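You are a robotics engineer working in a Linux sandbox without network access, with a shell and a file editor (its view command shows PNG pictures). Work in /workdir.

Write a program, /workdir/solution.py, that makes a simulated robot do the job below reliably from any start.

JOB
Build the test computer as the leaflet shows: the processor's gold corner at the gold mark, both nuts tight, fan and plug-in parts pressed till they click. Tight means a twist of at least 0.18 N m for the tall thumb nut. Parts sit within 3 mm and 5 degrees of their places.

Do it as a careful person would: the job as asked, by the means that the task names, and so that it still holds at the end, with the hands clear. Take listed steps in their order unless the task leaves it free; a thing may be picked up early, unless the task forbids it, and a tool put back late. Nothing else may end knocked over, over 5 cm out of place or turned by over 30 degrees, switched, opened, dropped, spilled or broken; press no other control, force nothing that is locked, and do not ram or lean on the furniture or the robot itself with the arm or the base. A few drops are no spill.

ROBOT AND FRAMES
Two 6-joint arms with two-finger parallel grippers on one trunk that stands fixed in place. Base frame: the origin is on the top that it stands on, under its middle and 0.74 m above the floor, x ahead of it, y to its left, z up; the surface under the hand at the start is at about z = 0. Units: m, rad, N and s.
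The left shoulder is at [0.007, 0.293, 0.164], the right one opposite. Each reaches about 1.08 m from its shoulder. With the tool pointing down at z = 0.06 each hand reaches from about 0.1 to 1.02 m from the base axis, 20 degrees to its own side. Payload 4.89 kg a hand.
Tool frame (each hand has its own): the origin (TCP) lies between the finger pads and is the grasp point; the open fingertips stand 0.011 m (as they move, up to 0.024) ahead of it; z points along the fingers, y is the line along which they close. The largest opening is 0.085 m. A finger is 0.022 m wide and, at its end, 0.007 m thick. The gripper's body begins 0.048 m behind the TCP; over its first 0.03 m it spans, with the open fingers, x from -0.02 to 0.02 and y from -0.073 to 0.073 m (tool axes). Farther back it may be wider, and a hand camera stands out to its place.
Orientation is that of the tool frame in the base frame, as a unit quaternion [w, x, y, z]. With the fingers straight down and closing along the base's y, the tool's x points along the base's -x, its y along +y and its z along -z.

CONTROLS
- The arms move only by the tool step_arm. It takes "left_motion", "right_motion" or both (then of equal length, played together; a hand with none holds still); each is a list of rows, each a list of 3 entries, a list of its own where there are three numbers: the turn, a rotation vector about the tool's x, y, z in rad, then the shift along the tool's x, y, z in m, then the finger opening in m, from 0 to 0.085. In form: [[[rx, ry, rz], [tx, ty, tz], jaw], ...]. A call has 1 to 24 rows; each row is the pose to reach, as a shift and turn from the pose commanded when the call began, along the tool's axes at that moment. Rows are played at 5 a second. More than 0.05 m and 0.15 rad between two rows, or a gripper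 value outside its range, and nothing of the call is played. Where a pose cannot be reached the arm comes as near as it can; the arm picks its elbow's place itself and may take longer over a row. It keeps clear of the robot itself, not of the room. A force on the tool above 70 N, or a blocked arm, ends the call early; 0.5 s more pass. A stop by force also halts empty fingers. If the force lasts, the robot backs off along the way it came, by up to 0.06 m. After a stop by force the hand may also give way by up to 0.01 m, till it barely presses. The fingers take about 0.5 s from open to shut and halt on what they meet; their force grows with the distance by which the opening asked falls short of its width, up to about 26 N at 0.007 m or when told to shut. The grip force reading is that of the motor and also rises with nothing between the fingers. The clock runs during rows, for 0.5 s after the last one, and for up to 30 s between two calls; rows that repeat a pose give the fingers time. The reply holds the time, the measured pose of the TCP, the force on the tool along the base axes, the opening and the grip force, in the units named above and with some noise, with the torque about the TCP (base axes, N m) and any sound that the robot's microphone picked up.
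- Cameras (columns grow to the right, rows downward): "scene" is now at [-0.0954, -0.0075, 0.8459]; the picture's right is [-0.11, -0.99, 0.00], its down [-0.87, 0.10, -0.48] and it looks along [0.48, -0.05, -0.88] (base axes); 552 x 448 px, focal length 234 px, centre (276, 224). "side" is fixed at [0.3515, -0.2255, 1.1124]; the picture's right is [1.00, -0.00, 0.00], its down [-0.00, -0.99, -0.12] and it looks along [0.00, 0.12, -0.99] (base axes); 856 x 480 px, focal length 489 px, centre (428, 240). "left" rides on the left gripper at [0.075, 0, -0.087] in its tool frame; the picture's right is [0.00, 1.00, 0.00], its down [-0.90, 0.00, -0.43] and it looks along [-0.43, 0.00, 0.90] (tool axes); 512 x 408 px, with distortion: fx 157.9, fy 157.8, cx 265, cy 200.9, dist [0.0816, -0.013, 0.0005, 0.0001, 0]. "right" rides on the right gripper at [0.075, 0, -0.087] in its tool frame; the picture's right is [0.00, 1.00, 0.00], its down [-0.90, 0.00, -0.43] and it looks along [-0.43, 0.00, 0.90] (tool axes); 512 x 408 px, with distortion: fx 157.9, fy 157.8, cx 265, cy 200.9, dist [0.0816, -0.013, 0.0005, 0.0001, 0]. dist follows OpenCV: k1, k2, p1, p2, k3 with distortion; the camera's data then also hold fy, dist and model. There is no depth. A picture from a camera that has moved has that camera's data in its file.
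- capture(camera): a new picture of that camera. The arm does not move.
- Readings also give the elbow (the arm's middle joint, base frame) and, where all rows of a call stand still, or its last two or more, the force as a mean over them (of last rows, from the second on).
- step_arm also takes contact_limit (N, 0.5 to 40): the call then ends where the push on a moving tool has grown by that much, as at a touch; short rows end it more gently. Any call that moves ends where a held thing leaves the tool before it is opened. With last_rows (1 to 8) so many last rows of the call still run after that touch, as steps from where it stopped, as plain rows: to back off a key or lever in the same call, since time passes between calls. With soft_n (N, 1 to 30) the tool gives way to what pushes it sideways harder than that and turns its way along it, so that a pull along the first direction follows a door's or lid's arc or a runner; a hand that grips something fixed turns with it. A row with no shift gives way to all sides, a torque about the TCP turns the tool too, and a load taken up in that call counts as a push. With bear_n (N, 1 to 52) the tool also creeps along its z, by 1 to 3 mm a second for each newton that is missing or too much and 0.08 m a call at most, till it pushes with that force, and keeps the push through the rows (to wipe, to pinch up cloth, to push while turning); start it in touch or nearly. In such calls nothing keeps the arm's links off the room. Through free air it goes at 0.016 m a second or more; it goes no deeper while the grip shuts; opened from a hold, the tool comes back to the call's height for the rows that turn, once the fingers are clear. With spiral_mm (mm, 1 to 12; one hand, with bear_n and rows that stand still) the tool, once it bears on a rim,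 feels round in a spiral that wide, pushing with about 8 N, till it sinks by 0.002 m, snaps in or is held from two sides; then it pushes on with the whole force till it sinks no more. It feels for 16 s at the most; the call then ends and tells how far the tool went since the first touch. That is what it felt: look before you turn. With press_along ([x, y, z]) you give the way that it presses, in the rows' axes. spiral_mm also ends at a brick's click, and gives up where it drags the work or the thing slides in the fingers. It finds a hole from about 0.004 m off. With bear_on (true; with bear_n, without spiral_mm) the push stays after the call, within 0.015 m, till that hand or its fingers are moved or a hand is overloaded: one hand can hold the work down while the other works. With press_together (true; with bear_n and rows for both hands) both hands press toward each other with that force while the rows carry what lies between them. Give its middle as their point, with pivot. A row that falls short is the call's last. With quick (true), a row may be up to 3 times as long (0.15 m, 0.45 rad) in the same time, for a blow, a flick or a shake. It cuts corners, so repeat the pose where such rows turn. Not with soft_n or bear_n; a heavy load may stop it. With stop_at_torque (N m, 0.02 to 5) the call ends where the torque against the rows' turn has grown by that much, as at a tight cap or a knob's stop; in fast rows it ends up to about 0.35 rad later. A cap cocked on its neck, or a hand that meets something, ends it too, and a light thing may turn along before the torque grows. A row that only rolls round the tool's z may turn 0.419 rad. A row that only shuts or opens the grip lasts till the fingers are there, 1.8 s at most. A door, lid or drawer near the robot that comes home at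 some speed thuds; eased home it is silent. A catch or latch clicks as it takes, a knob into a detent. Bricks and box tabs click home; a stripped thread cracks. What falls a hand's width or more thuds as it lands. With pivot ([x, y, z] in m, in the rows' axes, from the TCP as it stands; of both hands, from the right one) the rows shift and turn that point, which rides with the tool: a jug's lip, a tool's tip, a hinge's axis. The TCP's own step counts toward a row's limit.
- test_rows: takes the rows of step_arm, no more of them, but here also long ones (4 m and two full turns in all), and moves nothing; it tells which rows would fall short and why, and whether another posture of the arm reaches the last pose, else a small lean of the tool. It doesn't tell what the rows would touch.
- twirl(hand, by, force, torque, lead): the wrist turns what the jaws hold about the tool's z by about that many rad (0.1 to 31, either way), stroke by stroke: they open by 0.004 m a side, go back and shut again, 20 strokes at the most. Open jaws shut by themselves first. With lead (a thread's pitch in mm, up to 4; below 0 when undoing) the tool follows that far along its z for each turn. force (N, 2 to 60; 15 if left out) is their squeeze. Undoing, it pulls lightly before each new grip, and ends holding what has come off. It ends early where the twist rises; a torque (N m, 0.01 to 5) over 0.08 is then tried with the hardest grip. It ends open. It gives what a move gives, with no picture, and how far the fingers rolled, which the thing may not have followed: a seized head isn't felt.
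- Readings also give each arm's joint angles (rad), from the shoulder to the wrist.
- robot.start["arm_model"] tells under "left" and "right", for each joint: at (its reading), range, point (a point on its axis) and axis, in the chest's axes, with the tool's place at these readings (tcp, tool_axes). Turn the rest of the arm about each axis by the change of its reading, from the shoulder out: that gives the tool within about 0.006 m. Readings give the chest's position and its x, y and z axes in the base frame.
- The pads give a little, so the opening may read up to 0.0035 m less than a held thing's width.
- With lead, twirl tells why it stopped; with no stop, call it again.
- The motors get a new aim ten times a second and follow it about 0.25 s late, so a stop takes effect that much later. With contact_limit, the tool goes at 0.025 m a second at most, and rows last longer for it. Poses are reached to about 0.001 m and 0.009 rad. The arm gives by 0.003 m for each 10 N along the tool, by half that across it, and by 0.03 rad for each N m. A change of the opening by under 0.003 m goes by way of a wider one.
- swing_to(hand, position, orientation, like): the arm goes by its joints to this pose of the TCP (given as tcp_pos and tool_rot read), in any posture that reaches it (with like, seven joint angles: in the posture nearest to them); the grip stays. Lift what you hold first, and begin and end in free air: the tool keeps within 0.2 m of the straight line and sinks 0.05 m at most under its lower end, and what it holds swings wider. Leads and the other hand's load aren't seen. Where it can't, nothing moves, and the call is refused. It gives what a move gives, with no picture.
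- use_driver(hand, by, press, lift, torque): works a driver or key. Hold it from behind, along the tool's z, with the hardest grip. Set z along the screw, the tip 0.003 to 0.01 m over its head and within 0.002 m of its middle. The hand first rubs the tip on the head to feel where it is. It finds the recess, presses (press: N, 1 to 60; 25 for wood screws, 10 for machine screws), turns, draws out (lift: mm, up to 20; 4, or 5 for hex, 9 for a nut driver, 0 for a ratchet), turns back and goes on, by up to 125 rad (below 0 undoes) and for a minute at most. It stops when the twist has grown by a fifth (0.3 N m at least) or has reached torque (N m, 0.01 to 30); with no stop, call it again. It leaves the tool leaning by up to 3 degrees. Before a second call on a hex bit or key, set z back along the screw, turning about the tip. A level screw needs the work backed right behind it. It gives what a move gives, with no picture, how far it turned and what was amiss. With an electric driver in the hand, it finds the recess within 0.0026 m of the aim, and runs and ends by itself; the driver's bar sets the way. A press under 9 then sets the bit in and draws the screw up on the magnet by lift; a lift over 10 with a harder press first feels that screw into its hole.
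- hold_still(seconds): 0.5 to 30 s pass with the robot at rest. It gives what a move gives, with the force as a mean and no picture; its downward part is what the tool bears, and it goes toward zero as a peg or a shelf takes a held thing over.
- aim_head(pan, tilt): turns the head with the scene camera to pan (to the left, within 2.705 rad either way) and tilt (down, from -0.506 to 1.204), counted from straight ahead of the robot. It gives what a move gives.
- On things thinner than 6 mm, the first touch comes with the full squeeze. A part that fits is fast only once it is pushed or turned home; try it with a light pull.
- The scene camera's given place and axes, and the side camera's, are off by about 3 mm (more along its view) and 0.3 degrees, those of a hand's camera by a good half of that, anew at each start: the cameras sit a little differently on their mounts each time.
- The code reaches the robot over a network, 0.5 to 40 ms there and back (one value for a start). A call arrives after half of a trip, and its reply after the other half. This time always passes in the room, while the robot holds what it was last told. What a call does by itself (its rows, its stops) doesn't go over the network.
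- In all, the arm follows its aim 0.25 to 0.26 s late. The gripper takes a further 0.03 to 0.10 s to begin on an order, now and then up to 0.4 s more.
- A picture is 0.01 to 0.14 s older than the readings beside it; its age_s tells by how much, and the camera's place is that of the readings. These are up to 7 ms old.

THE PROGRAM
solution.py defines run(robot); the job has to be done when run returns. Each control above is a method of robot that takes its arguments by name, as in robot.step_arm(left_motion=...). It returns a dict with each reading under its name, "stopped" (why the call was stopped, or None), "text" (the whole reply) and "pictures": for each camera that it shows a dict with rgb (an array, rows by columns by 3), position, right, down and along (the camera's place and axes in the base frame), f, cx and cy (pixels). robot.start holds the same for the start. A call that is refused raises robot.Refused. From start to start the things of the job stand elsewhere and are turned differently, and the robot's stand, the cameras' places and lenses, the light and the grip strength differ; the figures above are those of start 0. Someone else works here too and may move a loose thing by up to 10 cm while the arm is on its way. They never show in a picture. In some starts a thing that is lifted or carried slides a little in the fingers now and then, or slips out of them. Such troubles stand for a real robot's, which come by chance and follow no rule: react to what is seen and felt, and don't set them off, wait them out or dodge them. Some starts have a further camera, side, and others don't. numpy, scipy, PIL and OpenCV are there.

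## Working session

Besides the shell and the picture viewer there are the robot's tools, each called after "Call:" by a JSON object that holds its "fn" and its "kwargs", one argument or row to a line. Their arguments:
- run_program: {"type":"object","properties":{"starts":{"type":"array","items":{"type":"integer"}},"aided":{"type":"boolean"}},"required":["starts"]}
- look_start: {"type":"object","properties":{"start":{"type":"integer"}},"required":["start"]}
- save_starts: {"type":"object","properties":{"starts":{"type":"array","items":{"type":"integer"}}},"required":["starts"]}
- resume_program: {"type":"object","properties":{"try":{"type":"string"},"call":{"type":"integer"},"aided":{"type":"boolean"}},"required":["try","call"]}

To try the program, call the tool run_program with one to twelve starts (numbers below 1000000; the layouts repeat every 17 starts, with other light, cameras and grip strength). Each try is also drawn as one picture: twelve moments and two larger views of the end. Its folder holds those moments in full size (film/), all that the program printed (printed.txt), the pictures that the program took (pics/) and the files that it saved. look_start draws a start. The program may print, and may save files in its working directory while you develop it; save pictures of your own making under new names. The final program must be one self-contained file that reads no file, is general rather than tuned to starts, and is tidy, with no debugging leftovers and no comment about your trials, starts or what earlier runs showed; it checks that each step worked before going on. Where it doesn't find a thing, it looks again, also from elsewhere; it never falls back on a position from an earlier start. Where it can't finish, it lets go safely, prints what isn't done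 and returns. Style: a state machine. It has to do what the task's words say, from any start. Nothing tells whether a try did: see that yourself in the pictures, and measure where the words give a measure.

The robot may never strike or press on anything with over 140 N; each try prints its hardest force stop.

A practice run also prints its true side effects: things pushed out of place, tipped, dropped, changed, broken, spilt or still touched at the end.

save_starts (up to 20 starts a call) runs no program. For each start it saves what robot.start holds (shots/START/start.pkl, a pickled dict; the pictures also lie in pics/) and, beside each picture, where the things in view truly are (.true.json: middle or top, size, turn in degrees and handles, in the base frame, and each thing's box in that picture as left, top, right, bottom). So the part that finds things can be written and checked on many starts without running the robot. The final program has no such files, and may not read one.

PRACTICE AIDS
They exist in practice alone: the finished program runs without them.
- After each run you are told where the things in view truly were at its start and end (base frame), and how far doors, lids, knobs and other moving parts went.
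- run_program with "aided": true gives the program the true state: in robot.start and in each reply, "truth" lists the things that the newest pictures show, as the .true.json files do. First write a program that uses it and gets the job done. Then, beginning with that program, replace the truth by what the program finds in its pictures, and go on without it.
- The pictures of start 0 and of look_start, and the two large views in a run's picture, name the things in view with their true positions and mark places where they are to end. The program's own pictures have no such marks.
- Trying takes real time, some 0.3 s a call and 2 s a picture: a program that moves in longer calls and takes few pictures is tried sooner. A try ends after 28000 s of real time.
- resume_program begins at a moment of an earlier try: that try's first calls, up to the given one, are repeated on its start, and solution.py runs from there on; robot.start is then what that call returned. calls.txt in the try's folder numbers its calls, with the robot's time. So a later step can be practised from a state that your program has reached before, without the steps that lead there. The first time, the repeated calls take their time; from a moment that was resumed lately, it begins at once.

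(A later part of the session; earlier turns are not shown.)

```bash
cd /workdir && ls && wc -l src/*.py *.py && cut -c1-220 runs/006_start0/printed.txt | head -250
```

```text
MR.pkl
ba.py
base0.py
cal0.pkl
dev.py
devfn.py
fake.py
m1.py
m2.py
m3.py
m4.py
m5.py
m6.py
m7.py
pics
runs
shots
solution.py
src
start0
t2.py
t_plan.py
tools.py
truths.pkl
v
xp1.py
xp2.py
xp_common.py
xp_log.py
xp_truth.py
   174 src/a_geometry.py
   137 src/b_shape.py
   144 src/c_view.py
   126 src/d_models.py
   114 src/e_parts.py
   177 src/g_hand.py
   223 src/h_plan.py
    73 src/i_cell.py
    50 ba.py
    34 base0.py
     9 dev.py
    65 devfn.py
    27 fake.py
    17 m1.py
    40 m2.py
    32 m3.py
    15 m4.py
    16 m5.py
    19 m6.py
     8 m7.py
  1327 solution.py
    16 t2.py
    13 t_plan.py
    71 tools.py
    22 xp1.py
   106 xp2.py
    32 xp_common.py
    32 xp_log.py
    21 xp_truth.py
  3140 total
cal 0.67 [0.27, 1.03, -0.0, -0.03, 0.08, -2.16] [[3.75, 0.51, -0.39, -0.05, -0.87, 2.0], [2.6, 1.22, -1.63, -0.25, -0.62, 1.97]]
processor fit 0.66 [ 0.8  1.1 -0.2 -0.1  0.1 -2.2]
  pre 0.87 [-1.2  0.6  0.1 -0.7 -0.1  0.3]
  gripped left 37.8/37.5 [-0.1 -0.1  0.2] [-0.5  0.1  0.4  0.3  0.2  0.1]
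  inhand lift 0.77 [-0.1 -0.4  0.2 -0.6 -1.4  1.3]
  inhand hover 0.72 [ 0.5 -0.4 -0.3 -0.6 -0.4  1.3]
  board 0.60 [ 0.3  1.2  0.   0.   0.  -0.2]
  #73 step_arm t 94.1 [366.2 -56.9  50.8] F [-0.8  0.9  0.2] T [-0.06, 0.0, 0.02] open 37.8 ["stopped in row 4 (left hand): the force on the tool changed by as much as was asked; the commanded pose now lies on the row's 
  guarded stopped in row 4 (left hand): the force on the tool changed by as much as was asked; the commanded pose now lies on the row's line, as far along as the tool got [-1.1 -0.1  6.5  0.1 -0.1 -0.1] [-0.8  0.9  0.2]
  probe 7/6.7/2[-6.0, 1.0] 6/6.8/4[-7.0, 1.0] 5/6.5/8[-6.0, 2.0] 4/6.2/8[-8.0, 2.0]
  relaxed [-0.1  0.1  6.4 -0.1  0.4  0.2] [-6.5  0.5  1.6]
  done 0.74 [-2.   2.  -0.1 -0.6  0.1  0.3] [([0.365, -0.057, 0.028], -90.0, 0)]
copper block fit 0.55 [ 1.5 -1.1  0.3  1.5  1.2 -1.4]
  pre 0.52 [-0.1  0.5  0.  -0.1 -0.  -0.4]
  gripped left 37.4/37.4 [-0.1  0.2  0.5] [-0.3  0.   0.2 -0.5 -0.3  0.1]
  inhand lift 0.57 [-0.4  0.1  2.  -0.3  9.   0.5]
  inhand hover 0.64 [-0.7  0.1  2.7 -0.4  7.4  0.5]
  board 0.46 [-0.1  0.2 -0.   0.  -0.   0.1]
  #103 step_arm t 130.8 [363.6 -56.7  56.9] F [ 0.4 -1.5 -0.2] T [-0.03, 0.01, 0.01] open 37.4 ["stopped in row 4 (left hand): the force on the tool changed by as much as was asked; the commanded pose now lies on the row
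  guarded stopped in row 4 (left hand): the force on the tool changed by as much as was asked; the commanded pose now lies on the row's line, as far along as the tool got [ 1.  -1.1  1.  -0.  -0.1  0.2] [ 0.4 -1.5 -0.2]
  probe 1/1.8/1[1.0, -6.0] 0/1.9/1[0.0, -5.0] -1/1.4/4[2.0, -4.0] -2/1.3/6[2.0, -3.0] -3/0.8/7[2.0, -6.0] -4/-0.1/6[2.0, -6.0] -5/-0.2/8[1.0, -5.0] -6/-0.7/9[1.0, -6.0]
  relaxed [ 0.8 -0.6 -0.6 -0.5 -0.1  0.3] [-0.4 -6.7 -1.1]
  done 0.67 [ 0.3 -0.8  0.5  0.2 -0.3 -0.1] [([0.365, -0.056, 0.028], -90.0, 0), ([0.365, -0.057, 0.035], -91.0, 0)]
cooler fit 0.48 [-0.2  2.2  0.2  1.   3.  -0.1]
  pre 0.78 [-0.3 -3.1 -0.3 -0.7 -1.8 -1.5]
  gripped right 50.0/50.0 [-0.3 -0.   0.8] [-0.1  0.5  0.7 -0.3  0.   0.2]
  inhand lift 0.43 [ 1.2  0.2  1.1 -0.3  1.2  1.1]
  inhand hover 0.35 [1.2 0.  0.9 0.3 3.1 0.1]
  board 0.53 [-1.   0.5 -0.   0.  -0.   0.1]
  #148 step_arm t 192.5 [365.9 -55.7  85.4] F [-0.5 -3.6  1.3] T [-0.02, 0.02, 0.03] open 50.0 ["stopped in row 2 (right hand): the force on the tool changed by as much as was asked; the commanded pose now lies on the ro
  guarded stopped in row 2 (right hand): the force on the tool changed by as much as was asked; the commanded pose now lies on the row's line, as far along as the tool got [ 0.2 -0.1 18.4 -0.1  0.1  0.3] [-0.5 -3.6  1.3]
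  probe 18/18.5/-0[3.0, -5.0] 17/18.4/3[2.0, -5.0] 16/18.3/5[1.0, -6.0] 15/18.3/5[1.0, -5.0] 14/18.5/8[0.0, -7.0] 13/18.1/10[-0.0, -7.0]
  relaxed [ 0.1 -0.4 18.2  0.3 -0.3 -0.2] [ 2.6 -3.5 -2.3]
  done 0.75 [-2.1 -1.2 -1.2  0.5  0.8  0.2] [([0.364, -0.057, 0.057], -90.0, 0)]
nut 1 fit 0.45 [-0.1 -1.8  1.2 -4.2  1.6  0. ]
  pre 0.59 [-2.   0.2 -0.1  0.1 -0.7  0. ]
  gripped left 25.8/25.4 [-0.   0.   0.3] [-0.4  0.1  0.  -0.3 -0.3  0.1]
  inhand lift 0.82 [ 1.   0.2  2.2 -1.1  1.3  0. ]
  inhand hover 0.83 [ 0.9  0.1  2.6 -0.9  1.6  0. ]
  board 0.62 [-0.   0.2 -0.   0.   0.   0. ]
  #181 step_arm t 233.7 [368.8  -8.3 105.5] F [0.  0.4 0.7] T [0.0, 0.0, -0.01] open 25.8 ["stopped in row 5 (left hand): the force on the tool changed by as much as was asked; the commanded pose now lies on the row's li
  guarded stopped in row 5 (left hand): the force on the tool changed by as much as was asked; the commanded pose now lies on the row's line, as far along as the tool got [ 0.7 -0.7  9.  -0.   0.3  0. ] [0.  0.4 0.7]
  probe 9/9.0/0 8/8.7/3 7/8.6/5 6/8.6/5 5/8.5/8 4/8.4/10
  relaxed [-0.4  0.9  8.5 -0.  -0.2  0. ] [-0.4 -0.   0.3]
  stroke None [-0.1  0.2  0.1] [0.02, -0.01, -0.03] [-0.6  0.1  8.6]
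  stroke None [ 0.6  0.  -0.2] [0.01, 0.04, -0.04] [-0.4  0.6  7.4]
  stroke None [ 0.4 -0.2 -1. ] [-0.02, -0.01, -0.03] [-1.3 -0.1  6.7]
  stroke None [ 0.2  0.3 -0.6] [-0.03, -0.03, 0.0] [-0.9  0.6  5.5]
  stroke None [-0.8  0.8 -0.5] [0.0, -0.03, 0.02] [-0.7  0.6  5.2]
  t 50.30000000000001
  #214 twirl t 294.9 [367.4  -7.2 100.5] F [-0.2 -0.1 -0.3] T [-0.01, 0.0, 0.0] open 0.0 ['fingers rolled: 0.0', 'strokes: 0', 'stopped: the jaws are shut, and hold nothing'] 
  done 0.35 [ 0.2 -0.1 -0.4  0.1  0.1  0. ] []
nut 2 fit 0.44 [-1.6  0.3 -0.5  0.5 -0.7 -0.1]
  pre 0.55 [ 0.   0.1 -0.  -0.2 -0.1 -0. ]
  gripped left 25.5/25.4 [-0.3  0.3  0.7] [ 0.7 -0.1 -0.4  0.1  0.2  0.1]
  inhand lift 0.80 [-0.3 -0.5  0.3  0.3  0.1  0. ]
  inhand hover 0.75 [-0.  -0.4 -0.6  0.  -0.5 -0. ]
  board 0.73 [ 1.3 -0.3 -0.  -0.  -0.   0. ]
  #241 step_arm t 337.8 [ 365.  -102.9   98.4] F [-0.2  0.3  0.2] T [-0.03, 0.0, 0.01] open 25.5 ["stopped in row 6 (left hand): the force on the tool changed by as much as was asked; the commanded pose now lies on the r
  guarded stopped in row 6 (left hand): the force on the tool changed by as much as was asked; the commanded pose now lies on the row's line, as far along as the tool got [-0.4 -0.2  5.  -0.2 -0.3  0.2] [-0.2  0.3  0.2]
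  probe 5/4.9/-0 4/4.8/2[-3.0, -2.0] 3/4.8/4 2/4.7/7 1/4.6/7 -0/4.5/9
  relaxed [-0.2 -0.2  4.5  0.3  0.1 -0.3] [ 0.4 -3.3 -0.5]
  stroke None [ 0.8 -4.5 -0.7] [-0.05, -0.02, 0.02] [-0.  -0.5  3.6]
  stroke None [ 1.1 -3.7  0.1] [0.02, -0.02, 0.03] [-0.2 -0.1  2.8]
  stroke None [ 0.3 -3.9  0.2] [-0.03, -0.01, 0.03] [ 0.1 -0.2  1.7]
  stroke None [-2.6 -2.6  0. ] [0.02, -0.04, 0.0] [-0.2 -0.2  1. ]
  stroke None [ 0.5 -4.3 -0.7] [0.0, -0.09, 0.02] [-0.2 -0.2  0.3]
  t 49.30000000000001
  #274 twirl t 440.2 [ 365.1 -103.3   91.9] F [ 0.2  0.1 -0.3] T [0.01, 0.01, 0.0] open 38.1 ['fingers rolled: 8.395', 'strokes: 5', 'stopped: the twist at the wrist rose to the torque asked for'] 
  done 0.72 [ 1.5 -0.1 -2.   0.2  0.2 -0. ] [([0.365, -0.103, 0.063], 63.0, 0)]
fan fit 0.71 [-1.8 -2.1 -0.2 -7.4 10.5 -2.4]
  pre 0.91 [-0.4  0.5 -0.1 -0.1 -0.3 -0.1]
  gripped left 50.0/50.0 [-0.5 -0.   1.9] [ 0.4 -0.5  0.7  0.4  0.2 -0.1]
  inhand lift 0.87 [-2.3 -0.5  0.8  0.4 -1.5  1.6]
  inhand hover 0.72 [-1.9 -0.2  1.5 -0.1 -1.9  1. ]
  board 0.60 [ 0.   0.8 -0.   0.   0.  -0.3]
  #310 step_arm t 492.2 [367.4 -53.8 109.4] F [-0.1  0.2  0.5] T [-0.01, 0.02, 0.0] open 50.0 ["stopped in row 3 (left hand): the force on the tool changed by as much as was asked; the commanded pose now lies on the row'
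  guarded stopped in row 3 (left hand): the force on the tool changed by as much as was asked; the commanded pose now lies on the row's line, as far along as the tool got [ 0.1  0.1  8.8  0.1 -0.2 -0.1] [-0.1  0.2  0.5]
  #322 step_arm t 505.8 [364.8 -54.1  99. ] F [-7.4  2.  11.8] T [-0.11, 0.09, 0.13] open 50.0 ['heard: snap'] {'heard': 'snap'}
  probe 9/8.5/-0 8/8.5/-0 7/7.1/1 6/6.7/2 5/6.7/2[-1.0, -3.0] 4/6.6/6[-4.0, 0.0] 3/6.6/7 2/6.5/10 -0/5.9/13[-3.0, -2.0] -2/4.5/15[-3.0, -2.0] -4/-0.0/11[-6.0, 2.0] -6/-1.6/12[-7.0, 2.0] -8/-1.7/15[-7.0, 1.0] -10/-2.1/20[
  #332 step_arm t 519.2 [365.6 -55.2  88.8] F [-4.3 -2.1  3.2] T [-0.06, 0.08, 0.07] open 50.0 ['heard: pop'] {'heard': 'pop'}
  relaxed [ -1.7  -1.3 -11.8  -0.4   0.3  -0. ] [-4.3 -2.1  3.2]
  pull [ -1.8  -1.2 -11.4  -0.4   0.2  -0.1] [-1.2 -3.1  0.6]
  done 0.63 [ 0.4 -0.5 -0.9 -0.5 -0.2 -0.4] [([0.365, -0.056, 0.078], 179.0, 0)]
memory module 1 fit 0.29 [ 2.2 -1.  -1.5 -1.7  0.   1.7]
  pre 0.45 [-0.1 -1.  -0.   0.3  0.1 -0.1]
  gripped right 6.4/6.0 [0.1 1.4 0.3] [-0.3  0.5  0.3  0.2 -0.1 -0.4]
  inhand lift 0.61 [ 1.   0.  -1.2  0.4  3.1  1. ]
  inhand hover 0.51 [ 1.5 -0.  -1.8  0.3 -0.   0.8]
  board 0.58 [ 1.2 -0.7  0.   0.  -0.   0.2]
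  #370 step_arm t 569.0 [ 332.5 -139.2   72.1] F [-0.1 -0.1  0.8] T [-0.02, -0.07, -0.04] open 6.0 ["stopped in row 6 (right hand): the force on the tool changed by as much as was asked; the commanded pose now lies on th
  guarded stopped in row 6 (right hand): the force on the tool changed by as much as was asked; the commanded pose now lies on the row's line, as far along as the tool got [-0.9  1.   6.4  0.3 -0.3  0.1] [-0.1 -0.1  0.8]
  probe 6/6.6/-0 5/6.4/2 4/6.4/3 3/6.4/8 1/6.4/14 -1/6.4/17[-4.0, -2.0] -3/6.3/22 -5/5.8/26 -7/3.8/25 -9/1.7/25 -11/-0.6/25 -13/-2.4/25 -15/-4.3/25 -17/-6.2/25 -19/-8.7/25 -21/-10.1/25 -23/-13.0/25 -25/-14.6/26
  relaxed [  0.8  -0.5 -14.1  -0.    0.6  -0.4] [-0.3  0.3  0. ]
  pull [  0.9  -0.3 -12.4  -0.    0.5  -0.4] [ 0.2 -0.1 -0.3]
  done 0.46 [-0.5  0.2 -1.  -0.1  0.2  1.7] [([0.334, -0.135, 0.042], -91.0, 19)]
memory module 2 fit 0.28 [ 2.2  0.5 -1.2  0.8 -0.2  1.8]
  pre 0.36 [-0.1 -0.4 -0.   0.1 -0.  -0.6]
  gripped right 6.5/6.0 [-0.9 -0.1  0.7] [-0.2  0.3 -0.4 -0.1 -0.2 -0.3]
  inhand lift 0.78 [ 1.5 -0.1  0.1 -0.   0.5  2. ]
  inhand hover 0.58 [ 2.3  0.1 -2.1  0.   1.2  0.9]
  board 0.57 [0.7 0.2 0.  0.  0.  0. ]
  #416 step_arm t 618.8 [ 334.  -161.    79.9] F [-0.1  1.3 -2.3] T [0.05, -0.11, -0.05] open 6.1 ["stopped in row 5 (right hand): the force on the tool changed by as much as was asked; the commanded pose now lies on the
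  guarded stopped in row 5 (right hand): the force on the tool changed by as much as was asked; the commanded pose now lies on the row's line, as far along as the tool got [ 0.9 -1.1  8.5 -0.1  0.3  0.1] [-0.1  1.3 -2.3]
  probe 9/9.1/-0 8/8.1/-1 7/7.2/0 6/6.9/2 5/6.7/3 4/6.3/6 3/6.2/9 1/6.2/15 -1/5.9/20[-4.0, -1.0] -3/5.6/25[-5.0, -1.0] -5/4.9/25 -7/2.7/25[-3.0, -2.0] -9/0.4/26 -11/-1.1/26 -13/-2.9/25 -15/-5.2/25 -17/-7.0/25 -19/-10.1/2
  relaxed [ -0.2   0.6 -13.2   0.2   0.   -0.2] [-0.5 -0.2  0.7]
  pull [ -0.4   1.1 -11.2   0.2   0.   -0.2] [-0.2  0.1 -0.2]
  done 0.63 [-1.1  0.  -0.7 -0.  -0.1 -0.6] []
memory module 3 fit 0.29 [ 2.1 -3.5 -1.5 -5.9 -0.5  1.7]
  pre 0.32 [ 0.2 -0.1 -0.   0.1  0.1  0.4]
  gripped right 6.3/6.0 [-0.1  1.3  0.2] [-0.1  1.1 -0.3  0.3 -0.  -0.8]
  inhand lift 0.77 [ 2.2  0.2 -1.3 -0.   1.3  2. ]
  inhand hover 0.56 [ 0.6  0.  -1.   0.1 -0.9  0.9]
  board 0.52 [ 0.9  0.3  0.   0.  -0.   0. ]
  #464 step_arm t 674.8 [ 333.4 -179.1   77.9] F [ 0.3  0.1 -0.7] T [0.02, -0.01, 0.02] open 5.9 ["stopped in row 8 (right hand): the force on the tool changed by as much as was asked; the commanded pose now lies on the 
  guarded stopped in row 8 (right hand): the force on the tool changed by as much as was asked; the commanded pose now lies on the row's line, as far along as the tool got [-0.1  0.4  5.5  0.1 -0.2 -0.2] [ 0.3  0.1 -0.7]
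  probe 5/5.8/0 4/5.3/4 3/4.9/4 2/4.8/5 1/4.7/8 0/4.7/13 -2/4.7/16 -4/4.5/22[-3.0, -0.0] -6/3.5/25[-4.0, 0.0] -8/1.4/25 -10/-0.5/25 -12/-2.3/25 -14/-4.3/25 -16/-6.5/25 -18/-8.4/25 -20/-10.1/25 -22/-12.2/25 -24/-14.4/25
  relaxed [  0.1   0.5 -14.1   0.2  -0.1   0.2] [ 0.7 -0.2  2.8]
  pull [ -1.1  -0.1 -13.   -0.2   0.3   0.1] [ 0.3  0.8 -0.4]
  done 0.80 [-0.  -0.4  1.8  0.1 -0.8 -1.2] [([0.33, -0.18, 0.044], -91.0, 1)]
memory module 4 fit 0.29 [ 1.8  8.  -0.6 13.3  0.6  1.2]
  pre 0.51 [-0.1 -1.1 -0.   0.4  0.2 -0.1]
  gripped right 7.0/6.0 [ 0.1 -2.2 -0.1] [ 0.3 -1.2 -0.4  0.1  0.2 -0.4]
  inhand lift 0.68 [-0.1 -0.1  0.1 -0.1  0.4  1.5]
  inhand hover 0.66 [ 0.1  0.1 -0.6  0.1  0.6  1.2]
  board 0.51 [ 0.9  0.6 -0.  -0.  -0.   0. ]
  #510 step_arm t 727.0 [ 331.7 -199.    80.7] F [-0.1 -0.3  1.6] T [-0.04, 0.11, -0.01] open 6.1 ["stopped in row 6 (right hand): the force on the tool changed by as much as was asked; the commanded pose now lies on the
  guarded stopped in row 6 (right hand): the force on the tool changed by as much as was asked; the commanded pose now lies on the row's line, as far along as the tool got [-0.1 -0.1  7.8 -0.3  0.4 -0.1] [-0.1 -0.3  1.6]
  probe 8/8.2/1 7/8.0/3 6/6.0/1 5/5.5/2 4/5.3/3 3/5.0/5 2/4.9/9 -0/4.5/14 -2/4.1/17[-3.0, 0.0] -4/3.9/22[-3.0, -1.0] -6/3.1/24[-3.0, -0.0] -8/-4.6/18 -10/-5.0/13 -12/-5.1/18[-2.0, 4.0] -14/-5.4/24[-3.0, 2.0] -16/-6.2/25[
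  relaxed [  0.7   1.5 -12.9   0.5  -0.6   0.4] [ 0.7  2.6 -0.1]
  pull [ -0.    1.2 -11.6   0.5  -0.4   0.4] [ 0.4  3.  -1. ]
  done 0.68 [-1.2 -0.4  0.4  0.2 -0.1 -0.1] []
network card fit 0.48 [-0.8  0.7 -5.9 -6.4  2.7  0.7]
  pre 0.51 [ 2.2 -1.  -0.1 -0.2 -0.5 -0.4]
  gripped right 0.0/45.0 [-0.3  0.6  0.9] [-0.1 -0.2 -0.2  0.1  0.2  0.2]
network card TROUBLE missed
buzzer fit 0.57 [-20.9  -9.   -0.6   4.1   1.  178.3]
  pre 0.88 [ 0.2 -2.5 -0.1 -0.  -0.  -0.2]
  gripped left 16.9/16.6 [ 0.1 -0.1 -0.2] [ 0.5  0.2 -0.2 -0.2 -0.  -0.3]
  inhand lift 0.64 [-0.8 -0.2 -0.9 -0.   0.4  0.4]
  meet 0.65 [-0.5  1.4  0.9  0.3 -0.7 -0.3]
  met None [ 0.4  0.4 -0.6 -0.2 -0.1 -0.1] [-1.  -0.2  0.3] [-0.3 -0.2  0.5]
  shut 16.400000000000002 [0.4 1.1 2.3] [-0.4 -1.2 -2.2]
  inhand hover 0.72 [ 0.9 -0.1  0.9  0.1  0.9  0. ]
  board 0.27 [ 0.  -0.1 -0.  -0.  -0.  -0.2]
  #590 step_arm t 841.9 [ 271.  -109.5   78.5] F [-2.4  2.   2.9] T [0.02, 0.04, 0.0] open 16.4 ['heard: snap'] {'heard': 'snap'}
  #595 step_arm t 846.9 [ 271.7 -109.    74.1] F [ 0.4  0.2 -0.5] T [0.03, 0.01, 0.01] open 16.4 ["stopped in row 3 (right hand): the force on the tool changed by as much as was asked; the commanded pose now lies on the 
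  guarded stopped in row 3 (right hand): the force on the tool changed by as much as was asked; the commanded pose now lies on the row's line, as far along as the tool got [-0.6  2.4 11.6  0.2  0.1 -0.2] [ 0.4  0.2 -0.5]
  probe 12/11.9/0 11/11.3/0 10/10.1/0 9/9.2/0 8/8.2/1 7/8.0/2 6/7.9/6 5/7.9/8 4/7.9/9 2/7.6/13 -0/6.5/15 -2/5.5/18[1.0, 5.0] -4/3.6/19[2.0, 7.0] -6/0.1/16[3.0, 8.0] -8/-1.7/15[0.0, 8.0] -10/-2.9/17[0.0, 10.0] -12/-4.9/18
  relaxed [-0.1  2.9 -8.5  1.2 -0.1 -0.2] [ 2.1 11.9  0. ]
  pull [-0.4  2.9 -7.3  0.9  0.  -0.2] [ 0.6 10.8  0. ]
  done 0.49 [ 1.3  0.2  1.3  0.1  0.3 -0. ] [([0.276, -0.105, 0.03], -87.0, 63)]
battery fit 0.44 [-1.7 -2.2  1.7  0.4  1.9 -1.6]
  pre 0.53 [ 0.4  1.4 -0.  -0.3 -0.3  1. ]
  gripped right 18.0/18.0 [0.1 0.2 0.6] [ 0.5  0.6 -0.3  0.1 -0.2  0.3]
  inhand lift 0.66 [-2.  -0.2  4.9 -0.2 -1.8  1.3]
  inhand hover 0.65 [-0.7  0.2  3.5 -0.1  1.9  0.4]
  board 0.23 [-0.1 -0.5 -0.  -0.  -0.  -0. ]
  #656 step_arm t 928.4 [265.1 -45.7  71.3] F [0.  0.2 0. ] T [-0.02, -0.01, 0.0] open 18.0 ["stopped in row 2 (right hand): the force on the tool changed by as much as was asked; the commanded pose now lies on the row's
  guarded stopped in row 2 (right hand): the force on the tool changed by as much as was asked; the commanded pose now lies on the row's line, as far along as the tool got [ 0.1 -0.2 10.9 -0.3  0.2  0. ] [0.  0.2 0. ]
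  probe 11/11.1/1 10/11.0/3 9/10.8/5 8/10.6/6 7/9.7/6 6/8.3/6 5/8.3/9 3/8.2/15 1/8.3/17 -1/8.1/22[-4.0, -4.0] -3/7.0/24 -5/4.1/25 -7/2.3/24[-4.0, 1.0] -9/1.5/25 -11/-0.8/25 -13/-2.4/25 -15/-5.5/24 -17/-7.5/24 -19/-8.8/24
  relaxed [  1.1  -0.1 -12.3   0.5  -0.2  -0.1] [ 3.1  1.8 -0.7]
  pull [  1.   -0.3 -10.4   0.3  -0.1   0. ] [ 2.9 -0.1 -0.8]
  done 0.57 [ 1.3  0.4  0.4 -0.4  0.3 -0.2] []
disk drive fit 0.46 [-3.  -3.9 -1.7 -3.   2.4 -0.2]
  pre 0.74 [-0.2  1.6 -0.1  1.2 -0.7 -2. ]
  gripped left 12.1/12.0 [-0.2  2.1  0.2] [-0.1  0.6  0.2  0.4 -0.2  0. ]
  inhand lift 0.69 [-2.7  0.8  0.4 -0.5 -1.6  0.9]
  inhand hover 0.78 [-2.7  0.7  0.2 -0.5 -1.6  1.1]
  board 0.36 [-0.8 -0.4 -0.   0.  -0.  -0.3]
  #716 step_arm t 1005.4 [365.4  30.  142.3] F [-0.3 -0.4 -1.4] T [0.0, 0.01, 0.01] open 11.9 ["stopped in row 5 (left hand): the force on the tool changed by as much as was asked; the commanded pose now lies on the row'
  guarded stopped in row 5 (left hand): the force on the tool changed by as much as was asked; the commanded pose now lies on the row's line, as far along as the tool got [-0.5 -2.8 21.6 -0.5 -0.3 -0.3] [-0.3 -0.4 -1.4]
  probe 22/22.7/0[0.0, -5.0] 21/22.6/3[-1.0, -3.0] 20/22.2/3[-1.0, -4.0] 19/21.6/6[-2.0, -5.0] 18/21.5/5[-1.0, -4.0] 17/21.1/7[-0.0, -5.0] 16/21.0/8[-1.0, -4.0] 15/20.9/10[-1.0, -4.0] 13/20.8/16[-3.0, -3.0] 11/19.9/20[-3
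  relaxed [ 0.6 -1.4 -6.4 -0.6  0.   0.1] [-0.6 -5.3  0.2]
  pull [ 0.8  0.2 -6.1 -0.   0.   0.2] [ 0.  -0.1 -1.2]
  #748 step_arm t 1044.7 [367.   33.  158.4] F [-0.7 -0.4 -0.2] T [0.01, 0.02, -0.01] open 18.3 ['heard: thud'] {'heard': 'thud'}
  done 0.31 [-0.1 -0.2  0.6 -0.7  0.4  0.4] []
```

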